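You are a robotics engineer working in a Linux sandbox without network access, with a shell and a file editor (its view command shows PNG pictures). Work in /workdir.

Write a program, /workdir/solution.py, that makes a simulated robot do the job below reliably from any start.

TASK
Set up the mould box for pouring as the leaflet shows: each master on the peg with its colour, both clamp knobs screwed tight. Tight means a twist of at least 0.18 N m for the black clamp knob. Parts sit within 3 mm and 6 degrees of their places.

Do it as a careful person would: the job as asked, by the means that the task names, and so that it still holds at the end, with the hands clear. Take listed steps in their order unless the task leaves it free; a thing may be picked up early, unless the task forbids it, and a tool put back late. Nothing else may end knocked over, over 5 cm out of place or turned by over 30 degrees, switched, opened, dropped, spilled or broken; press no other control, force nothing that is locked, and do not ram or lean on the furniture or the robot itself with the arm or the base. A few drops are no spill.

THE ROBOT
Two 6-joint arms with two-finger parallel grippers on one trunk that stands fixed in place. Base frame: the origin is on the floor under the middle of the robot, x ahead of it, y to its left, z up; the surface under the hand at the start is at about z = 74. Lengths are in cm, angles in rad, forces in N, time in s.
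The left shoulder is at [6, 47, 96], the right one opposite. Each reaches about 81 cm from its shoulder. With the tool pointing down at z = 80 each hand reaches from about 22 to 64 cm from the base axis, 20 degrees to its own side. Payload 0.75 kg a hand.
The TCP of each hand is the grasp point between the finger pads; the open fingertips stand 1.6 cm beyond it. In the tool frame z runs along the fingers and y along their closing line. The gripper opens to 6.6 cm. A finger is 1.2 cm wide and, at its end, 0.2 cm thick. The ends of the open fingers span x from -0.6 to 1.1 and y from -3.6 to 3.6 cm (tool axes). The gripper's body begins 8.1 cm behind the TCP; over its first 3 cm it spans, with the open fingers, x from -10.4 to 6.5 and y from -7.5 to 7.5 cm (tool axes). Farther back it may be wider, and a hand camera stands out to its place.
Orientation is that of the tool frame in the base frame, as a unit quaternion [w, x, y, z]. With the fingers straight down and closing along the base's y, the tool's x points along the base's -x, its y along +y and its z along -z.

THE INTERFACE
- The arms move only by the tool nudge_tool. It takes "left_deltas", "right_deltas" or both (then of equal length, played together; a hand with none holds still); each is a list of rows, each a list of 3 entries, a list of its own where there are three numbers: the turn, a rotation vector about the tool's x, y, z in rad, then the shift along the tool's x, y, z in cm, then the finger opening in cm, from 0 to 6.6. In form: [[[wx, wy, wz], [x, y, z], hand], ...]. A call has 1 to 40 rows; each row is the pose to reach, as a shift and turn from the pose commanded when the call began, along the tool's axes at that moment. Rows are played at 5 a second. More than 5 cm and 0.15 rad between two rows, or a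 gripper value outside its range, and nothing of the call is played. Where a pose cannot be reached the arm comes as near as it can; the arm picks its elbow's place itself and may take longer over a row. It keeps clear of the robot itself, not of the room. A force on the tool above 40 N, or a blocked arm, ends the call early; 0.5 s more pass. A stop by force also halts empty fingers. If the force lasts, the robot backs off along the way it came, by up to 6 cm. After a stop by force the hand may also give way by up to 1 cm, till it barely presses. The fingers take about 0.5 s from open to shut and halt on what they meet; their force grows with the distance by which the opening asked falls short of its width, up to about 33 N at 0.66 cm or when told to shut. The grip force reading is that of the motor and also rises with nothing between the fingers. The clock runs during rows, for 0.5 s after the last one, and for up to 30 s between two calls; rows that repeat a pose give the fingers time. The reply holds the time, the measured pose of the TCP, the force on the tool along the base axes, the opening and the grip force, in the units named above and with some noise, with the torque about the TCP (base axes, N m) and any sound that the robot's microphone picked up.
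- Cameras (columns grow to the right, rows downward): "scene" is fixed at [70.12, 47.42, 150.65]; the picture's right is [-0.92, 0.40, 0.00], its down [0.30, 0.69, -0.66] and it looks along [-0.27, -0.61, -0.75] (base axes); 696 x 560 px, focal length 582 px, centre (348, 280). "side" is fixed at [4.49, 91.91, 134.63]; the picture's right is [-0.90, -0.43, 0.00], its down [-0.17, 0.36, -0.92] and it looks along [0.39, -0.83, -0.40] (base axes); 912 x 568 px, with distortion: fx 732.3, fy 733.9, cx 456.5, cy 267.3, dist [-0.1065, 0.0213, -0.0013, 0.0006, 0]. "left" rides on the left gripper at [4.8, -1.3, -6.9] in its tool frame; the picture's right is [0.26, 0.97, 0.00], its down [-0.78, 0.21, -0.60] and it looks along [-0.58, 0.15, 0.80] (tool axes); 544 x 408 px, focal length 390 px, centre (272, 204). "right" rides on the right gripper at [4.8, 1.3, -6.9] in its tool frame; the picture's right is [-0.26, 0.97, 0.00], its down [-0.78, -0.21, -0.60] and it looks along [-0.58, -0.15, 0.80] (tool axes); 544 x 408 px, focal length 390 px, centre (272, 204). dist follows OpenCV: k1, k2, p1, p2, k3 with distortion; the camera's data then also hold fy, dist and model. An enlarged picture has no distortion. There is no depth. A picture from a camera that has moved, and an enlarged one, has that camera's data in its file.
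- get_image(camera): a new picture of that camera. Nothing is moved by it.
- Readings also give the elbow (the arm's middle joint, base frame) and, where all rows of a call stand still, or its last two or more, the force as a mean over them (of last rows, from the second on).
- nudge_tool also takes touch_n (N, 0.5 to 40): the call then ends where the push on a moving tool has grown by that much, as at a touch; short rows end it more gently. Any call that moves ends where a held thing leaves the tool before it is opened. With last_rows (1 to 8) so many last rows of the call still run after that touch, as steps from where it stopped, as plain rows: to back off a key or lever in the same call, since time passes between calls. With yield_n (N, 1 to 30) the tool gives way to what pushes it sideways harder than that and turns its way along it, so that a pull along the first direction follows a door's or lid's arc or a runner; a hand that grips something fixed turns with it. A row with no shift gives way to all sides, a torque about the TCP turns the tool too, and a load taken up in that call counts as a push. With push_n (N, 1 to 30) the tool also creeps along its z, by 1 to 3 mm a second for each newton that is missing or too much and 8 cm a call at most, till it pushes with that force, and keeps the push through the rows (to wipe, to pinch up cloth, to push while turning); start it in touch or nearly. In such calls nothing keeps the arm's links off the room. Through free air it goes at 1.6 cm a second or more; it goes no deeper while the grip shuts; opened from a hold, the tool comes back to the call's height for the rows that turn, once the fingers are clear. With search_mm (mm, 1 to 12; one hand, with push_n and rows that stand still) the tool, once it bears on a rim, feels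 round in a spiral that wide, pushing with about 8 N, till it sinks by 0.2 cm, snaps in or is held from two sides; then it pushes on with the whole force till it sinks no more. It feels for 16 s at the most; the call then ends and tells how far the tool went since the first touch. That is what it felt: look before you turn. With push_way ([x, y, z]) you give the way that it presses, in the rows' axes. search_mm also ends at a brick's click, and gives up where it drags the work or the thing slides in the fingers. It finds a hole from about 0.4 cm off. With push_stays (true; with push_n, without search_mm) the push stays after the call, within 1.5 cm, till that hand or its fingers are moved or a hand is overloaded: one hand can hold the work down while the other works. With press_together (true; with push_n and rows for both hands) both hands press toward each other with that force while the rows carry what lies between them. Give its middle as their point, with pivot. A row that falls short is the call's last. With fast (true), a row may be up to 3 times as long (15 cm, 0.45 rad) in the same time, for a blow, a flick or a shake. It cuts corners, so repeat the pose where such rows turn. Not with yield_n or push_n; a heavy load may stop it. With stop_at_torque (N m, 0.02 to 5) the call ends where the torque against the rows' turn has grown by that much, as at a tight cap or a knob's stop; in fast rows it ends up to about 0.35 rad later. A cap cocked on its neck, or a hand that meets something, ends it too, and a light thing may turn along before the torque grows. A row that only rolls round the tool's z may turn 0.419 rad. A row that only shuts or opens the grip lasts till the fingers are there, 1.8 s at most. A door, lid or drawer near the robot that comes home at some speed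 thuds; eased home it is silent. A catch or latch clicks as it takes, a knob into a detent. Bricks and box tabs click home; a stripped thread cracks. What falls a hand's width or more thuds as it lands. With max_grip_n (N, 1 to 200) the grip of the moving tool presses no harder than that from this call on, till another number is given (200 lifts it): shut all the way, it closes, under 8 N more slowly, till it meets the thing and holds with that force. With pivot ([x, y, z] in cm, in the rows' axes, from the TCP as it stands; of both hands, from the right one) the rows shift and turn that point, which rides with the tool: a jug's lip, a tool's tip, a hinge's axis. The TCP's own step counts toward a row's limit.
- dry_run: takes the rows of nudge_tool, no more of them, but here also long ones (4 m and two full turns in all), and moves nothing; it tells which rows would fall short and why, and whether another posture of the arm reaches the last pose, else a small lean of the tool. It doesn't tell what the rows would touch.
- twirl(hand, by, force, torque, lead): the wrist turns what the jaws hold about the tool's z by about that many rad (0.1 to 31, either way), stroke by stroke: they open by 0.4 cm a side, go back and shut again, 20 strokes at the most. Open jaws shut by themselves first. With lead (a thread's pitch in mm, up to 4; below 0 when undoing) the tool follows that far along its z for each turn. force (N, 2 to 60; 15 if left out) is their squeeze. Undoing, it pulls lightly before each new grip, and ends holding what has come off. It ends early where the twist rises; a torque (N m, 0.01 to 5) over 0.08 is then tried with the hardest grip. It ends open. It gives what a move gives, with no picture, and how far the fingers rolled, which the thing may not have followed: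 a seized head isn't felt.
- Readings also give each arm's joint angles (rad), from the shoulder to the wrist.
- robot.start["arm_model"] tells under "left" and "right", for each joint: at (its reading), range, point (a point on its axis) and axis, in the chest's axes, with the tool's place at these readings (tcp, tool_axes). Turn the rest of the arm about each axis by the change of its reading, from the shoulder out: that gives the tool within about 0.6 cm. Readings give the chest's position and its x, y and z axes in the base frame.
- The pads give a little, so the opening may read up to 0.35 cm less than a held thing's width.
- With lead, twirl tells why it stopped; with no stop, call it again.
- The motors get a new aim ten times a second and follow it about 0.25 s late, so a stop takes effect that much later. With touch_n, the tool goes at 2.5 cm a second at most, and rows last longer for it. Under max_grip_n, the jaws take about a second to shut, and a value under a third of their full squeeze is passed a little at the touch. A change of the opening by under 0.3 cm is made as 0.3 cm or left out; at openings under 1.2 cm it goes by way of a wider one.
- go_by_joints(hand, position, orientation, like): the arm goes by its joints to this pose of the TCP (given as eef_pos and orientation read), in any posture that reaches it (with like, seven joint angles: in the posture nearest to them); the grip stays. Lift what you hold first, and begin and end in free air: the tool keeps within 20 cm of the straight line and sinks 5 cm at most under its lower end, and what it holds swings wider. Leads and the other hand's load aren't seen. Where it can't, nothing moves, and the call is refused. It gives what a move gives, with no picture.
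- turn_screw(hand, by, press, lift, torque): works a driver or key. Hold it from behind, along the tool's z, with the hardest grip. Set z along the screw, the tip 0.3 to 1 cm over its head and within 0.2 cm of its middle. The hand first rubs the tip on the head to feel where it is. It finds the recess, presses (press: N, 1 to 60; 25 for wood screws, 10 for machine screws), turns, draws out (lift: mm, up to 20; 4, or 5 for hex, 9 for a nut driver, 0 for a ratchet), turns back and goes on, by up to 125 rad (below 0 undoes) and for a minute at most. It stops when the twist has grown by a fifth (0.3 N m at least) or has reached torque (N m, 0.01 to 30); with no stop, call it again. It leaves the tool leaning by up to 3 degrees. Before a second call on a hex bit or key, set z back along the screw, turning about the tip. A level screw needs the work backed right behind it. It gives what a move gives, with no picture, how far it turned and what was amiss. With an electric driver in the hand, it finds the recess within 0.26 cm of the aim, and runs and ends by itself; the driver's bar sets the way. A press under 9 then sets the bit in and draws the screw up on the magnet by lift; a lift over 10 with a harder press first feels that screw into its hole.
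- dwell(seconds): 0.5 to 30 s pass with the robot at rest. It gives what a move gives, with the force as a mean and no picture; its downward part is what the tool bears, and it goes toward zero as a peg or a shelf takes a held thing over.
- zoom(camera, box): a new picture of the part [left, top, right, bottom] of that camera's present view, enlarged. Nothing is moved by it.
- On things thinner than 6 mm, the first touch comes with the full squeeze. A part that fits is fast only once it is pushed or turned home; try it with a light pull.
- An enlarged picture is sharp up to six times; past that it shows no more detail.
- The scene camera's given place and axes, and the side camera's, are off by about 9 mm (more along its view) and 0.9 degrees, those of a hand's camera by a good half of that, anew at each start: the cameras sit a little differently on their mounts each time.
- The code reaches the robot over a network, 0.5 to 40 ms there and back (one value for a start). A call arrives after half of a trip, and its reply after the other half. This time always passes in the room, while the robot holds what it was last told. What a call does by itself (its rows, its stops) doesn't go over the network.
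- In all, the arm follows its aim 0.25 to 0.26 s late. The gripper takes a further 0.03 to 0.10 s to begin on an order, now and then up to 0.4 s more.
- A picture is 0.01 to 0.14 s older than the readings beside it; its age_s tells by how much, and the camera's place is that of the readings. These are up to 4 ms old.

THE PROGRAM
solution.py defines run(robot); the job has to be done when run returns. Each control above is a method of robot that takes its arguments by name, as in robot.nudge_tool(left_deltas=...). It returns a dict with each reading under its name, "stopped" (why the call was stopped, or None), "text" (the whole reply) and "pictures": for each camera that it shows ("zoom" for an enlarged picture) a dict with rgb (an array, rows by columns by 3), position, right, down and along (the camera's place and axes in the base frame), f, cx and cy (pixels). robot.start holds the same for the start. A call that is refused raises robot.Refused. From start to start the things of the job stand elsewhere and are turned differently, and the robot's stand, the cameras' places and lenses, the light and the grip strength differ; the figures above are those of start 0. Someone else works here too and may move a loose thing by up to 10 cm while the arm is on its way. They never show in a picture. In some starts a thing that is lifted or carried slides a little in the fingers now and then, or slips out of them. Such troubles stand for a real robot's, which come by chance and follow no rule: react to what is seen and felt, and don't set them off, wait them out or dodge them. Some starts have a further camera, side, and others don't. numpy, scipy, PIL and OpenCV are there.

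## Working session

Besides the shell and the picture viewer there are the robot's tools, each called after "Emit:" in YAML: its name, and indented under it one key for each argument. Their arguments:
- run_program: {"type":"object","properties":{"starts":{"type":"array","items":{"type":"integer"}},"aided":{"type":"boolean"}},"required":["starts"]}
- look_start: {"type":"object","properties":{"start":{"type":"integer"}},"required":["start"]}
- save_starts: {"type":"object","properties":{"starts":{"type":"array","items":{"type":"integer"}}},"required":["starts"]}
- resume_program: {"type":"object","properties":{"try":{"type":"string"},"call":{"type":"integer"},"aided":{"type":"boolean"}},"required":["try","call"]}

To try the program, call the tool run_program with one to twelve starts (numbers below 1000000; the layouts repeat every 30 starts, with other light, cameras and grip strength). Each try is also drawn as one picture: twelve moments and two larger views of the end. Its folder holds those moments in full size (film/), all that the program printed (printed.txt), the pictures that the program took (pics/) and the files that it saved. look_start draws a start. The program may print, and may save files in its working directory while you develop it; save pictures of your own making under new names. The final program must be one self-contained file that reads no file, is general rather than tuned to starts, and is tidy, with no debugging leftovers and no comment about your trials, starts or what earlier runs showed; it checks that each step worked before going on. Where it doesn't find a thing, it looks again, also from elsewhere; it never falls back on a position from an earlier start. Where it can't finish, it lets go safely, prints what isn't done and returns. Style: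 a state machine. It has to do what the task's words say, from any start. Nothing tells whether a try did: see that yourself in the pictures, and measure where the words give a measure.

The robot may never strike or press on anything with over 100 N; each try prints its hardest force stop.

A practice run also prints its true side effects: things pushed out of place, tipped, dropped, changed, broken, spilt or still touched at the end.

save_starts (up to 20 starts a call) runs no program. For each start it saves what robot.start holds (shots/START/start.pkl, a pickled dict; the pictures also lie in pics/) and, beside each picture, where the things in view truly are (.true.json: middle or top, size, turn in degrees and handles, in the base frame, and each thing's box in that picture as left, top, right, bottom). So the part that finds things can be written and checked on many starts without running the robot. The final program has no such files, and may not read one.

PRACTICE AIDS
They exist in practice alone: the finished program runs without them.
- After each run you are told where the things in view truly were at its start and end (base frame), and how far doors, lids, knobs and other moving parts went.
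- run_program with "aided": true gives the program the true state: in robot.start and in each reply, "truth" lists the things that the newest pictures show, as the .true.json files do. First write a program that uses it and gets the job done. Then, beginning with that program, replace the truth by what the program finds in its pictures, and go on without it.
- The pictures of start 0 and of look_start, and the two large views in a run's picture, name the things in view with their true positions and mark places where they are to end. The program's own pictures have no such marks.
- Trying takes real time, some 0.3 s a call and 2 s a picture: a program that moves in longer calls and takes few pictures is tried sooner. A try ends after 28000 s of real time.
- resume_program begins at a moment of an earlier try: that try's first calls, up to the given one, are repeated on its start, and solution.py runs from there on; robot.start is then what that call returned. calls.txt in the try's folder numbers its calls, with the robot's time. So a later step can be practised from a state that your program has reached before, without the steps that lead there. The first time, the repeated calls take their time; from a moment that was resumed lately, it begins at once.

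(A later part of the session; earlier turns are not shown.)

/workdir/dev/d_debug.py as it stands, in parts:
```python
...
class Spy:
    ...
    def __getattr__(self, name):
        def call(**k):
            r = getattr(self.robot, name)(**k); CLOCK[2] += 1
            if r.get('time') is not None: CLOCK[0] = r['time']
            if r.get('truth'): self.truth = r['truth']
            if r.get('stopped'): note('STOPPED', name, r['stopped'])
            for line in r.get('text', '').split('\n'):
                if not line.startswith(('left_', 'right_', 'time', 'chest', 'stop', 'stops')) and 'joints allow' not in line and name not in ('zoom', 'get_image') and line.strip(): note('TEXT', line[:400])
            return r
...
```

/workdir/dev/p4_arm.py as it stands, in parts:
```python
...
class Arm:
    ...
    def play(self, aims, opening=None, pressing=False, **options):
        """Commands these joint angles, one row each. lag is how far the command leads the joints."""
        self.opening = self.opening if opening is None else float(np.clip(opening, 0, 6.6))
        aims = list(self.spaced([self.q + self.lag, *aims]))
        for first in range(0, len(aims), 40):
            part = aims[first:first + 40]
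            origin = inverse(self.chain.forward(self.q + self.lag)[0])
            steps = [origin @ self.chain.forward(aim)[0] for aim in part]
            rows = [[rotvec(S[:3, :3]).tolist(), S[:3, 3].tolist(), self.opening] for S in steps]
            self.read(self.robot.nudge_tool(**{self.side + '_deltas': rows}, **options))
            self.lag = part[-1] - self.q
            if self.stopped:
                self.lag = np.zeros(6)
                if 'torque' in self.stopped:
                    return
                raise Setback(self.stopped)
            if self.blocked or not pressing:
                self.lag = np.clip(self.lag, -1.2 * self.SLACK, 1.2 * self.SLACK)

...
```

View /workdir/pics/a.png

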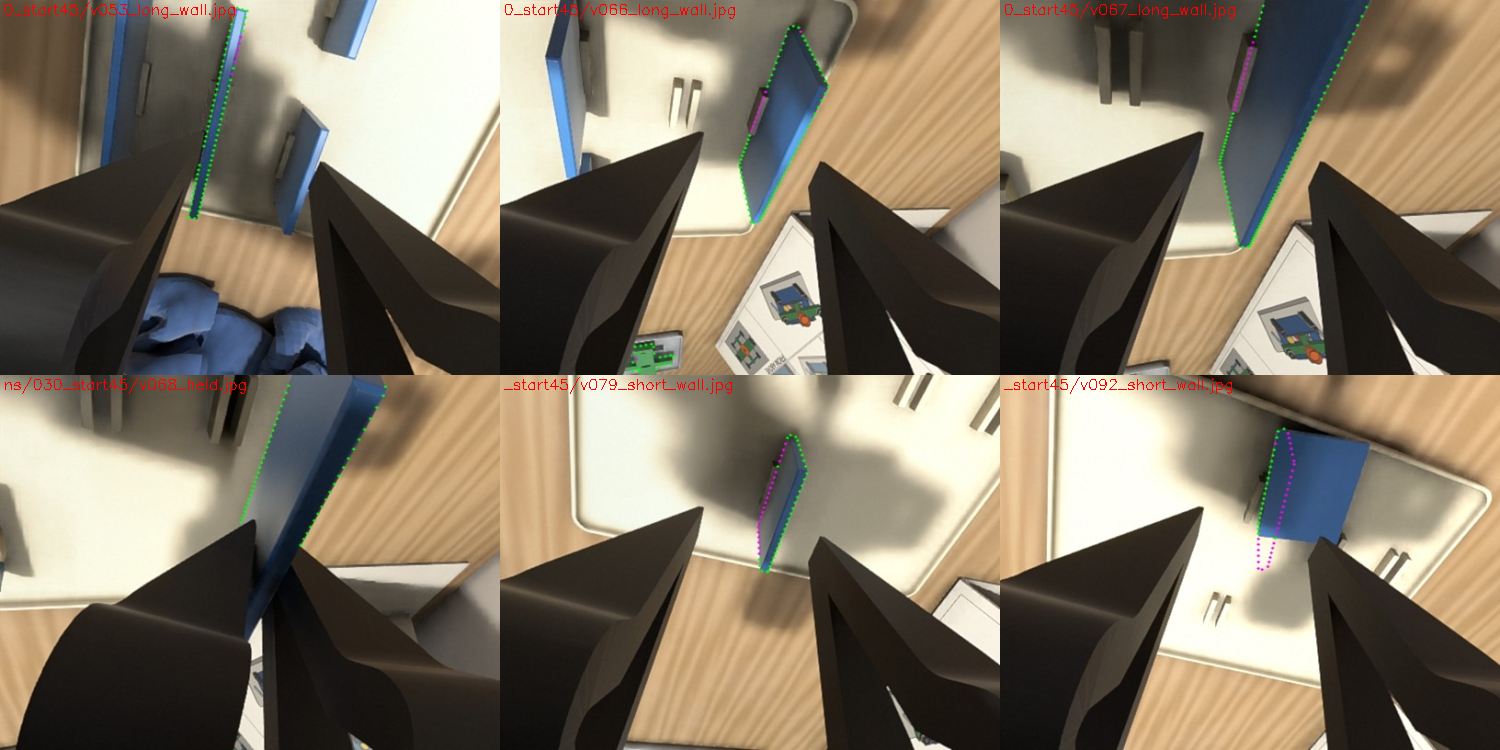

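```bash
cd /workdir; ls runs/030_start45/film; python3 - <<'EOF'
import cv2,glob,numpy as np
fs=sorted(glob.glob('/workdir/runs/030_start45/film/*.png'))[8:]
cv2.imwrite('/workdir/pics/a.png',np.hstack([cv2.imread(f)[200:560,0:400] for f in fs]))
EOF
awk '$2>335 && $2<412' runs/030_start45/calls.txt | tr '\n' ';' | sed 's/ s / /g;s/nudge_tool/N/g;s/get_image/I/g' | cut -c1-900
```

```text
00_0s.png
01_28s.png
02_65s.png
03_95s.png
04_123s.png
05_154s.png
06_184s.png
07_222s.png
08_274s.png
09_327s.png
10_371s.png
11_423s.png
216 337.1 N;217 337.1 I;218 338.4 N;219 338.4 I;220 339.8 N;221 340.9 N;222 341.6 N;223 343.7 N;224 344.7 N;225 345.4 N;226 346.7 N;227 346.8 I;228 347.8 N;229 352.0 N;230 352.0 I;231 353.0 N;232 353.0 zoom;233 353.0 I;234 354.6 N;235 355.5 N;236 356.2 N;237 357.0 N;238 357.7 N;239 358.4 N;240 359.2 N;241 359.9 N;242 360.7 N;243 361.5 N;244 362.2 N;245 362.9 N;246 363.7 N;247 365.0 N;248 365.0 zoom;249 365.1 I;250 365.8 I;251 367.8 N;252 368.7 N;253 370.1 N;254 370.1 zoom;255 370.1 I;256 370.8 I;257 374.0 N;258 377.8 N;259 377.8 I;260 379.2 N;261 379.2 I;262 380.7 N;263 382.0 N;264 383.0 N;265 383.9 N;266 384.8 N;267 386.2 N;268 386.2 I;269 387.3 N;270 390.2 N;271 390.3 I;272 391.4 N;273 391.4 zoom;274 391.4 I;275 392.8 N;276 393.6 N;277 394.3 N;278 395.0 N;279 395.8 N;280 396.5 N;281 397.9 N;282 397.9 zoom;283 397.9 I;284 398.6 I;285 399.7 N;286 400.6 N;287 402.0 N;288 402.0 zoom;289 40
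```

View /workdir/pics/a.png

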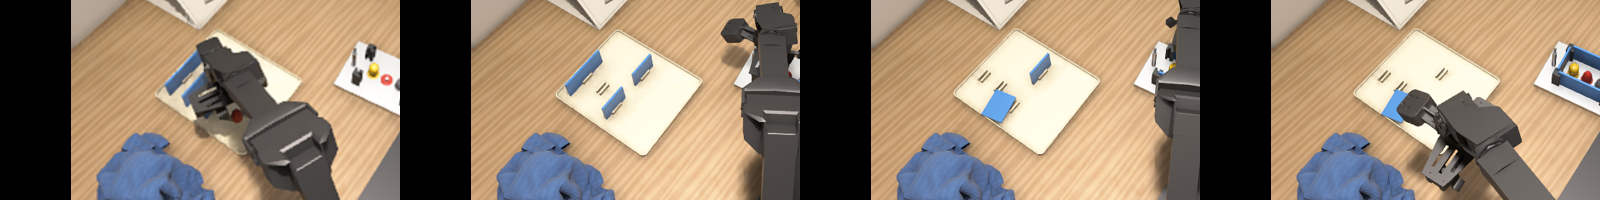

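```bash
cd /workdir; ls; ls dev; wc -l dev/p*.py dev/d_debug.py; cat mk.sh 2>/dev/null || cat dev/mk.sh
```

```text
__pycache__
all_truth.txt
dev
l
lib0.py
pics
runs
shots
solution.py
start0
v
basefits.pkl
bf2.pkl
common.py
d_debug.py
dl.py
dn.py
e1.py
ed.py
f1.py
f10.py
f11.py
f12.py
f13.py
f14.py
f2.py
f3.py
f4.py
f5.py
f6.py
f7.py
f8.py
f9.py
g1.py
g2.py
g3.py
g4.py
g5.py
g6.py
g7.py
g8.py
h1.py
h2.py
h3.py
h4.py
k1.py
k2.py
lf.pkl
lint.py
meas0.py
mk.sh
mont.py
old
p0_head.py
p1_solid.py
p2_fingers.py
p2_shapes.py
p3_vision.py
p4_arm.py
p4_chain.py
p5_grasp.py
p5b_find.py
p6_job.py
p7_states.py
plot.py
shapes2.pkl
shapes2.py
shapes_par.py
t1.py
t10.py
t11.py
t12.py
t13.py
t14.py
t15.py
t16.py
t2.py
t3.py
t4.py
t5.py
t6.py
t7.py
t8.py
t9.py
tc.py
   87 dev/p0_head.py
   81 dev/p1_solid.py
   16 dev/p2_fingers.py
   75 dev/p2_shapes.py
  230 dev/p3_vision.py
  330 dev/p4_arm.py
   36 dev/p4_chain.py
   71 dev/p5_grasp.py
   63 dev/p5b_find.py
  282 dev/p6_job.py
  405 dev/p7_states.py
   13 dev/plot.py
   62 dev/d_debug.py
 1751 total
#!/bin/bash
# mk.sh [RUN CALL [STATE]] ; EXTRA=file
cd /workdir/dev; cat p0_head.py p1_solid.py p2_shapes.py p3_vision.py p4_arm.py p5_grasp.py p5b_find.py p6_job.py p7_states.py d_debug.py $EXTRA > ../solution.py
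if [ -n "$1" ]; then echo "RESUME = '$(ls /workdir/runs/$1*/s$(printf %04d $2).pkl)', ${3:-None}" >> ../solution.py; fi
python3 -m py_compile ../solution.py
```

```bash
cd /workdir/dev; cat p0_head.py p1_solid.py p2_shapes.py
```

```text
"""Sets up the mould box: masters, long walls, short walls, clamp cross, knobs, pouring cup.

Lengths are in cm, angles in rad, forces in N. Poses are 4 x 4 matrices in the robot's base frame.
"""
import collections
import contextlib
import copy
import functools
import itertools

import cv2
import numpy as np
from scipy.optimize import least_squares
from scipy.spatial import ConvexHull
from scipy.spatial.transform import Rotation

DEG = np.pi / 180
UP = np.array([0.0, 0.0, 1.0])


# ---------------------------------------------------------------- poses

def turn(vector):
    return cv2.Rodrigues(np.asarray(vector, float))[0]


def rotvec(R):
    return Rotation.from_matrix(R).as_rotvec()


def pose(p=(0, 0, 0), R=None):
    T = np.eye(4)
    T[:3, 3] = p
    if R is not None:
        T[:3, :3] = R
    return T


def flat(x, y, z, yaw=0.0):
    return pose((x, y, z), turn(yaw * UP))


def inverse(T):
    return pose(-T[:3, :3].T @ T[:3, 3], T[:3, :3].T)


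def apply(T, X):
    return np.asarray(X, float) @ T[:3, :3].T + T[:3, 3]


def shifted(T, d):
    return pose(T[:3, 3] + d, T[:3, :3])


def offset(A, B):
    """Shift and turn, in base axes, that take pose B to pose A."""
    return np.r_[A[:3, 3] - B[:3, 3], rotvec(A[:3, :3] @ B[:3, :3].T)]


def moved(T, d):
    return pose(T[:3, 3] + d[:3], turn(d[3:]) @ T[:3, :3])


def yaw_of(T):
    return np.arctan2(T[1, 0], T[0, 0])


def level(T, z):
    return flat(T[0, 3], T[1, 3], z, yaw_of(T))


def tilt_of(T):
    return np.arccos(np.clip(T[2, 2], -1, 1))


def wrap(angle, period=2 * np.pi):
    return (angle + period / 2) % period - period / 2


def norm(v):
    return float(np.linalg.norm(v))


def unit(v):
    return np.asarray(v, float) / (np.linalg.norm(v, axis=-1, keepdims=True) + 1e-12)


# ---------------------------------------------------------------- shapes

# Each material is told from its surroundings by one of two mixes of log R, G, B that rise by about 1 on it.
# Where two materials meet, the one listed first gives the contrast.
CONTRAST = {
    'red': [(1.2, -1.2, 0.0)],
    'blue': [(-1.6, 0.0, 1.6)],
    'green': [(-1.6, 3.2, -1.6)],
    'orange': [(1.1, -0.3, -0.8)],
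    'yellow': [(0.0, 1.3, -1.3)],
    'black': [(-0.5, -0.5, -0.5)],
    'finger': [(-0.4, -0.4, -0.4)],
    'grey': [(-1.4, -0.6, 0.2), (-5.5, 0.0, 5.5)],
    'plate': [(-3.2, 0.0, 3.2)],
    'steel': [(0.0, 0.0, 0.0)],
}
MATERIALS = list(CONTRAST)
MIX = np.array([(mixes[0], mixes[-1]) for mixes in CONTRAST.values()], np.float32).transpose(0, 2, 1)
NOTHING = len(MATERIALS)


class Solid:
    """A convex piece of one material. Its outline counts with the given weight."""

    def __init__(self, material, points, weight=1.0):
        self.material = MATERIALS.index(material)
        self.weight = weight
        self.points = np.asarray(points, float)
        hull = ConvexHull(self.points)
        faces = hull.equations
        i, j = np.nonzero(np.arange(len(faces))[:, None] < hull.neighbors)
        k = hull.neighbors[i, j]
        sharp = (faces[i, :3] * faces[k, :3]).sum(1) < 1 - 1e-8
        i, j, k = i[sharp], j[sharp], k[sharp]
        self.ends = self.points[hull.simplices[i, (j + 1) % 3]], self.points[hull.simplices[i, (j + 2) % 3]]
        self.sides = faces[i], faces[k]
        self.planes = np.unique(faces.round(5), axis=0)
        self.low, self.high = self.points.min(0), self.points.max(0)

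    def moved(self, T, weight):
        return Solid(MATERIALS[self.material], apply(T, self.points), self.weight * weight)

    def height(self, points):
        """How far all these points lie outside one and the same face."""
        return (points @ self.planes[:, :3].T + self.planes[:, 3]).min(0).max()

    def distance(self, origin, rays):
        """How far along each ray the solid begins; infinite where the ray misses it."""
        height = self.planes[:, :3] @ origin + self.planes[:, 3]
        slope = rays @ self.planes[:, :3].T
        t = -height / np.where(np.abs(slope) < 1e-12, 1e-12, slope)
        enter = np.where(slope < 0, t, 0).max(1)
        leave = np.where(slope >= 0, t, np.inf).min(1)
        return np.where(enter < leave, enter, np.inf)


def clearance(bodies, others):
    """A lower bound of the distance between two lists of (solids, pose); below zero where they may overlap."""
    least = 3.0
    for solids, A in bodies:
        for obstacles, B in others:
            T = inverse(B) @ A
            for a in solids:
                points = apply(T, a.points)
                low, high = points.min(0), points.max(0)
                for b in obstacles:
                    gap = max((low - b.high).max(), (b.low - high).max())
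                    if gap < least:
                        least = min(least, max(gap, b.height(points), a.height(apply(inverse(T), b.points))))
    return least


def block(material, xs, ys, zs, weight=1.0):
    return Solid(material, [(x, y, z) for x in xs for y in ys for z in zs], weight)


def lathe(material, profile, x=0.0, y=0.0, weight=1.0, facets=32):
    angles = np.arange(facets) * 2 * np.pi / facets
    return Solid(material, [(x + r * np.cos(a), y + r * np.sin(a), z) for r, z in profile for a in angles], weight)


def turned(material, profile, **options):
    """A body of revolution that need not be convex, as a stack of frustums."""
    return [lathe(material, pair, **options) for pair in zip(profile, profile[1:])]


@functools.lru_cache(maxsize=None)
def finger_solids(opening):
    """Both fingers in the tool frame."""
    tip = np.array([(-0.065, 0, 1.6), (0.925, 0, 1.6), (-0.065, 0.177, 1.6), (0.925, 0.177, 1.6)])
    foot = np.array([(-2.3, 0.62, -4.5), (2.62, 0.62, -4.5), (-2.01, 2.5, -4.5), (2.1, 2.904, -4.5)])
    waist = 0.85 * tip + 0.15 * foot
    root = [(x, y, z) for x, z in ((-1.8, -3.3), (2.1, -3.3), (-2.7, -6.5), (3.1, -4.6), (3.1, -6.5)) for y in (0.85, 2.9)]
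    return [Solid('finger', [(x, side * (y + opening / 2), z) for x, y, z in points], weight)
            for side in (-1, 1) for points, weight in (([*tip, *waist], 1.0), ([*waist, *foot], 1.0), (root, 0.0))]


HAND_BODY = [block('finger', (-3.2, 6.0), (-7.5, 7.5), (-15, -8.1)), block('finger', (-10.6, -3.2), (-2.6, 2.6), (-15, -8.1)),
             block('finger', (3.8, 6.5), (-2.4, 2.4), (-9, -6.2))]


def nominal_mount(side):
    """The hand camera's pose in the tool frame, as built."""
    s = 1 if side == 'left' else -1
    axes = np.array([[0.2563 * s, -0.7757, -0.5767], [0.9666, 0.2057 * s, 0.1529 * s], [0, -0.5966, 0.8025]])
    return pose((4.8, -1.29 * s, -6.95), Rotation.from_matrix(axes).as_matrix())


# The base's frame: origin in the middle of the plate's top, x from the grey peg to the yellow one.
TABLE, TRAY, PLATE = 74.0, 74.4, 75.4
PEG_X, PEG_TOP, POST_TOP, WALL_TOP = 3.42, 0.92, 4.44, 5.2
ROD_X, ROD_TOP, CROSS_TOP = 8.45, 7.4, 6.0
LONG_SLOT, SHORT_SLOT = 3.83, 6.045


def base_solids():
    solids = [block('plate', (-10.32, 10.32), (-6.6, 6.6), (-0.02, 0), 0.3),
              lathe('red', [(1.44, 0), (1.44, 0.05)]), lathe('yellow', [(1.44, 0), (1.44, 0.05)], PEG_X),
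              lathe('grey', [(1.44, 0), (1.44, 0.05)], -PEG_X, weight=0)]
    post = [((4.975, 5.726), (2.762, 3.504)), ((4.975, 6.82), (4.156, 4.604)),
            ((6.364, 6.82), (2.762, 4.604)), ((5.567, 6.82), (3.35, 4.604))]
    for sx in (-1, 1):
        for sy in (-1, 1):
            solids += [block('black', np.multiply(xs, sx), np.multiply(ys, sy), (0, POST_TOP)) for xs, ys in post]
        solids += [lathe('steel', [(0.5, 0), (0.5, WALL_TOP)], sx * ROD_X, weight=0, facets=12),
                   lathe('steel', [(0.3, WALL_TOP), (0.3, ROD_TOP)], sx * ROD_X, weight=0, facets=12)]
    return solids + [lathe('steel', [(0.4, 0), (0.4, PEG_TOP)], x, weight=0, facets=12) for x in (-PEG_X, 0, PEG_X)]


def knob_solids():
    lobe = [(-0.4, 1.316), (-0.22, 1.414), (-0.08, 1.482), (0.08, 1.482), (0.22, 1.414), (0.4, 1.316)]
    solids = [lathe('black', [(1.22, 0), (1.22, 0.65)]), lathe('black', [(1.28, 0.65), (1.28, 1.55)])]
    for k in range(3):
        ring = [(r * np.cos(a + n * np.pi / 3), r * np.sin(a + n * np.pi / 3)) for n in (k, k + 3) for a, r in lobe]
        solids.append(Solid('black', [(x, y, z) for x, y in ring for z in (0.65, 1.55)]))
    return solids


# A part's frame: origin in the middle of its underside, z up, x along its length.
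SHAPES = {
    'base': base_solids(),
    'grey master': turned('grey', [(1.16, 0), (1.186, 0.7), (1.113, 1.4), (0.894, 2.0), (0.623, 2.5), (0.443, 2.775),
                                   (0.596, 2.975), (0.596, 3.5)]),
    'red master': [lathe('red', [(1.145, 0), (1.137, 0.9), (1.079, 1.5), (0.928, 2.1), (0.75, 2.6), (0.537, 3.0),
                                 (0.348, 3.3), (0.08, 3.58)])],
    'yellow master': [lathe('yellow', [(0.91, 0), (0.91, 0.55)]),
                      lathe('yellow', [(0.91, 0.5), (1.121, 0.751), (1.121, 2.59), (0.988, 3.0), (0.72, 3.3), (0.3, 3.5)])],
    'long wall': [block('blue', (-5.45, 5.45), (-0.25, 0.25), (0, WALL_TOP))],
    'short wall': [block('blue', (-3.24, 3.24), (-0.25, 0.25), (0, WALL_TOP))],
    'cross': [block('green', (-9.72, 9.72), (-1.4, 1.4), (0, 0.78)), block('green', (-1.09, 1.09), (-4.41, 4.41), (0, 0.78))],
    'knob': knob_solids(),
    'cup': [lathe('orange', [(0.75, 0), (0.75, 1.17)]), lathe('orange', [(1.34, 1.17), (1.34, 1.49)]),
            lathe('orange', [(1.34, 1.49), (2.097, 2.645), (2.097, 3.6)])],
}
```

```bash
cd /workdir/dev; cat p3_vision.py
```

```text
# ---------------------------------------------------------------- pictures

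WIDE = (20, 10, 5, 3, 3)


class View:
    """A picture with its camera's pose, and the bodies that ride in front of that camera."""

    def __init__(self, picture, T, fixed):
        self.rgb = np.asarray(picture['rgb'], np.float32)
        self.size = np.array(self.rgb.shape[1::-1])
        self.f = float(picture['f'])
        self.centre = np.array([picture['cx'], picture['cy']]) - 0.5
        self.T, self.fixed = T, fixed

    def project(self, X):
        """Pixels and depths of points."""
        P = (np.atleast_2d(X) - self.T[:3, 3]) @ self.T[:3, :3]
        return self.centre + self.f * P[:, :2] / np.maximum(P[:, 2:], 1e-3), P[:, 2]

    def rays(self, pixels):
        d = (np.atleast_2d(pixels) - self.centre) / self.f
        return np.c_[d, np.ones(len(d))] @ self.T[:3, :3].T

    def on_level(self, pixels, z):
        rays = self.rays(pixels)
        return self.T[:3, 3] + rays * ((z - self.T[2, 3]) / rays[:, 2:])

    def holds(self, pixels, margin=0):
        return ((pixels >= margin) & (pixels <= self.size - 1 - margin)).all(-1)

    def cast(self, pixels, bodies):
        """Depth and material of the nearest solid at these pixels."""
        rays = self.rays(pixels)
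        depth = np.full(len(rays), np.inf)
        material = np.full(len(rays), NOTHING)
        for solids, T in bodies:
            origin, local = apply(inverse(T), self.T[:3, 3]), rays @ T[:3, :3]
            for solid in solids:
                corners, z = self.project(apply(T, solid.points))
                near = np.nonzero(((pixels >= corners.min(0)) & (pixels <= corners.max(0))).all(1) | (z.min() < 0.1))[0]
                if len(near):
                    t = solid.distance(origin, local[near])
                    first = t < depth[near]
                    depth[near[first]], material[near[first]] = t[first], solid.material
        return depth, material

    def hidden(self):
        """Mask of the pixels that the hands cover."""
        coarse = np.mgrid[0:self.size[1]:4, 0:self.size[0]:4][::-1].transpose(1, 2, 0)
        covered = self.cast(coarse.reshape(-1, 2) + 1.5, self.fixed)[1].reshape(coarse.shape[:2]) != NOTHING
        return cv2.resize(cv2.dilate(covered.astype(np.uint8), np.ones((3, 3))), tuple(self.size)) > 0

    def logs(self):
        """The smoothed picture in log R, G, B, undefined behind the hands."""
        return np.where(self.hidden[..., None], np.float32('nan'), np.log(cv2.GaussianBlur(self.rgb, (0, 0), 1.2) + 12))

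    def coloured(self, material):
        """Mask of the pixels that have a material's colour."""
        red, yellow = self.logs[..., 0] - self.logs[..., 1], self.logs[..., 1] - self.logs[..., 2]
        if material in ('grey', 'black'):
            light = np.nan_to_num(self.logs.mean(2))
            dark = cv2.morphologyEx(light, cv2.MORPH_CLOSE, np.ones((int(self.f / 6),) * 2)) - light
            return (np.abs(red) < 0.16) & (np.abs(yellow) < 0.2) & (dark > 0.25)
        return {'red': (red > 0.5) & (yellow < 0.42), 'orange': (red > 0.4) & (yellow > 0.42),
                'yellow': (red < 0.35) & (yellow > 0.5), 'green': (red < -0.2) & (yellow > 0.08),
                'blue': (red < -0.12) & (yellow < -0.12)}[material]

    def sample(self, pixels):
        pixels = pixels.astype(np.float32)
        return cv2.remap(self.rgb, pixels[..., 0], pixels[..., 1], cv2.INTER_LINEAR, borderMode=cv2.BORDER_REPLICATE)


class Outline:
    """Points on the visible outline of a body in one view, each with the contrast expected across it."""

    def __init__(self, view, solids, T, others=(), spacing=4.0, margin=4):
        self.view = view
        eye = apply(inverse(T), view.T[:3, 3])
        rows = [np.zeros((0, 11))]
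        for solid in solids:
            if solid.weight > 0:
                rows.append(self.rim(solid, T, eye, spacing))
        rows = np.vstack(rows)
        X = apply(T, rows[:, :3])
        pixel, depth = view.project(X)
        along = unit(view.project(X + 0.01 * rows[:, 3:6] @ T[:3, :3].T)[0] - pixel)
        normal = along[:, ::-1] * [1, -1]
        outward = view.project(X + 0.01 * rows[:, 6:9] @ T[:3, :3].T)[0] - pixel
        normal *= np.sign((normal * outward).sum(1))[:, None]
        keep = view.holds(pixel, margin) & (depth > 1)
        rows, pixel, normal, depth = rows[keep], pixel[keep], normal[keep], depth[keep]
        scene = [(solids, T), *others, *view.fixed]
        probes = np.vstack([pixel - 0.3 * normal, pixel - 2.5 * normal, pixel + 0.7 * normal, pixel + 3 * normal])
        far, seen = (a.reshape(4, -1) for a in view.cast(probes, scene))
        own = rows[:, 9].astype(int)
        keep = (seen[0] == own) & (seen[1] == own) & (seen[2] != own) & (seen[3] == seen[2]) & (far[2] > depth - 0.25)
        keep &= seen[2] != MATERIALS.index('finger')
        keep &= (seen[2] != MATERIALS.index('steel')) | (own < MATERIALS.index('black'))
        self.points, self.weight = rows[keep, :3], rows[keep, 10]
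        self.pixel, self.normal = pixel[keep], normal[keep]
        own, beyond = own[keep], seen[2][keep]
        self.mix = np.where((own < beyond)[:, None, None], MIX[own], -MIX[np.minimum(beyond, NOTHING - 1)])

    def rim(self, solid, T, eye, spacing):
        """Evenly spread points of a solid's silhouette: place, tangent, outward way, material, weight."""
        first, second = solid.sides
        edge = (first[:, :3] @ eye + first[:, 3] > 0) != (second[:, :3] @ eye + second[:, 3] > 0)
        a, b = solid.ends[0][edge], solid.ends[1][edge]
        ends = [self.view.project(apply(T, e))[0] for e in (a, b)]
        length = np.minimum(np.linalg.norm(ends[0] - ends[1], axis=1), 1500) + 1e-6
        total = np.cumsum(length)
        at = np.arange(spacing / 2, length.sum(), spacing)
        i = np.searchsorted(total, at)
        share = ((total[i] - at) / length[i])[:, None]
        outward = unit(first[edge, :3] + second[edge, :3])
        return np.c_[a[i] * share + b[i] * (1 - share), unit(b - a)[i], outward[i],
                     np.full(len(i), solid.material), np.full(len(i), solid.weight)]

    def search(self, reach):
        """Finds, across the outline, the edges in the picture that have the expected contrast."""
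        steps = np.arange(-reach - 4, reach + 5)
        line = self.pixel[:, None] + steps[None, :, None] * self.normal[:, None]
        side = (self.normal[:, ::-1] * [1, -1])[:, None]
        colour = sum(self.view.sample(line + k * side) for k in (-1, 0, 1)) / 3
        smooth = (colour[:, :-2] + 2 * colour[:, 1:-1] + colour[:, 2:]) / 4
        slope = np.linalg.norm(smooth[:, 2:] - smooth[:, :-2], axis=2)
        slope /= 2 + 0.12 * np.minimum(smooth[:, 1:-1].mean(2), 100)
        tone = np.log(colour + 12) @ self.mix
        drop = (tone[:, 1:-7] + tone[:, 2:-6] - tone[:, 6:-2] - tone[:, 7:-1]).max(2) / 2
        before, here, after = slope[:, 1:-3], slope[:, 2:-2], slope[:, 3:-1]
        peak = (here > before) & (here >= after) & self.view.holds(line[:, 4:-4], 2)
        self.strength = np.clip((drop - 0.15) / 0.6, 0, 1) * np.minimum(here, 1) * peak
        self.edges = steps[4:-4] + 0.5 * (before - after) / np.minimum(before - 2 * here + after, -1e-6) * peak

    def match(self, T, scale):
        """For the body at T: the gap to the likeliest edge, how much it counts, and its slope by the pose."""
        X = apply(T, self.points)
        pixel, depth = self.view.project(X)
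        gaps = self.edges - ((pixel - self.pixel) * self.normal).sum(1)[:, None]
        merit = self.strength / (1 + (gaps / scale) ** 2) ** 2
        best = np.arange(len(X)), merit.argmax(1)
        aside = (self.normal * (pixel - self.view.centre)).sum(1)
        slope = (np.c_[self.view.f * self.normal, -aside] / depth[:, None]) @ self.view.T[:3, :3].T
        return gaps[best], merit[best], np.c_[slope, np.cross(X - T[:3, 3], slope)]


class Fit:
    """Pose of a body that best explains its outline in some views, given a guess and that guess's spread."""

    def __init__(self, views, solids, guess, spread, others=(), reaches=(14, 6, 3), start=None):
        prior = np.diag(1 / np.square(spread)) if np.ndim(spread) == 1 else np.linalg.inv(spread)
        self.T = guess if start is None else start
        self.information, self.support, self.count = prior, 0.0, 0
        for reach in reaches:
            self.outlines = [o for o in (Outline(v, solids, self.T, others) for v in views) if len(o.points)]
            if not self.outlines:
                return
            for outline in self.outlines:
                outline.search(reach)
            weight = np.concatenate([o.weight for o in self.outlines])
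            for scale in np.geomspace(reach * 0.8, max(reach / 4, 1.2), 7):
                gap, merit, slope = (np.concatenate(a) for a in zip(*(o.match(self.T, scale) for o in self.outlines)))
                weighted = slope.T * merit * weight / scale ** 2
                self.information = weighted @ slope + prior
                step = np.linalg.solve(self.information, weighted @ gap - prior @ offset(self.T, guess))
                self.T = moved(self.T, step)
        self.points, self.hits = np.vstack([o.points for o in self.outlines]), (np.abs(gap) < 1.5) & (merit > 0.08)
        self.count, self.support = len(gap), float(self.hits @ weight / weight.sum())


def sweep(view, solids, guess, radius, yaws=(0.0,), count=3, least=-1.0):
    """The best few poses on a level grid round the guess, by the contrast along the outline."""
    bare = copy.copy(view)
    bare.fixed = []
    pixel_size = max(view.project(guess[:3, 3])[1][0], 5) / view.f
    step = max(4 * pixel_size, radius / 25)
    gap = step / pixel_size
    axis = np.arange(-int(radius / step) - 1, int(radius / step) + 2) * step
    grid = np.array([(x, y, 0) for x in axis for y in axis if np.hypot(x, y) <= radius + step])
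    found = []
    for yaw in yaws:
        T = moved(guess, np.array([0, 0, 0, 0, 0, yaw]))
        outline = Outline(bare, solids, T, margin=-2000)
        pick = np.arange(0, len(outline.points), len(outline.points) // 150 + 1)
        if len(pick) < 8:
            continue
        X = apply(T, outline.points[pick])[None] + grid[:, None]
        pixels = view.project(X.reshape(-1, 3))[0].reshape(len(grid), -1, 2)
        inner, outer = (cv2.remap(view.logs, (pixels + k * outline.normal[pick]).astype(np.float32), None, cv2.INTER_NEAREST,
                                  borderValue=(np.nan,) * 3) for k in (-gap, gap))
        drop = np.clip(np.einsum('gpc,pcm->gpm', inner - outer, outline.mix[pick]).max(2) / 0.7, -0.5, 1)
        score = np.nan_to_num(drop, nan=0.15) @ outline.weight[pick] / outline.weight[pick].sum()
        found += [(score[i], yaw, grid[i], shifted(T, grid[i])) for i in np.argsort(-score)[:60]]
    best = []
    for entry in sorted(found, key=lambda e: -e[0]):
        if len(best) < count and entry[0] > least and all(norm(entry[2] - b[2]) > 3 * step or abs(entry[1] - b[1]) > 0.3 for b in best):
            best.append(entry)
    return [entry[3] for entry in best]


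def seeds(view, material, spacing, known):
    """Points over the table where the picture shows a material's colour that the known bodies don't explain."""
    room = cv2.distanceTransform(view.coloured(material).astype(np.uint8), cv2.DIST_L2, 3)
    same = [MATERIALS.index(m) for m in (('grey', 'black', 'steel', 'finger') if material in ('grey', 'black') else (material,))]
    while room.max() > 1.9:
        pixel = np.array(np.unravel_index(room.argmax(), room.shape)[::-1], float)
        point = view.on_level(pixel, TABLE + 1.8)[0]
        distance = view.project(point)[1][0]
        scale = view.f / np.clip(distance, 10, 80)
        thick = room.max() > scale * (0.15 if spacing > 3 else 0.35)
        fresh = view.cast(pixel[None], known)[1][0] not in same
        cv2.circle(room, (int(pixel[0]), int(pixel[1])), int(scale * (spacing if fresh else 1)), 0, -1)
        if thick and fresh and 5 < distance < 70 and 18.5 < point[0] < 71 and abs(point[1]) < 70:
            yield point


def filling(view, solids, T, others):
    """Which share of a body is in plain view, and which share of that has the body's colour."""
    corners = view.project(apply(T, np.vstack([s.points for s in solids])))[0]
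    pixels = np.stack(np.meshgrid(*np.linspace(corners.min(0), corners.max(0), 24).T), -1).reshape(-1, 2)
    depth = view.cast(pixels, [(solids, T)])[0]
    plain = np.isfinite(depth) & view.holds(pixels) & (view.cast(pixels, [*others, *view.fixed])[0] > depth)
    x, y = pixels[plain].round().astype(int).T
    coloured = view.coloured(MATERIALS[solids[0].material])[y, x]
    return plain.sum() / np.isfinite(depth).sum(), coloured.sum() / max(len(x), 1)
```

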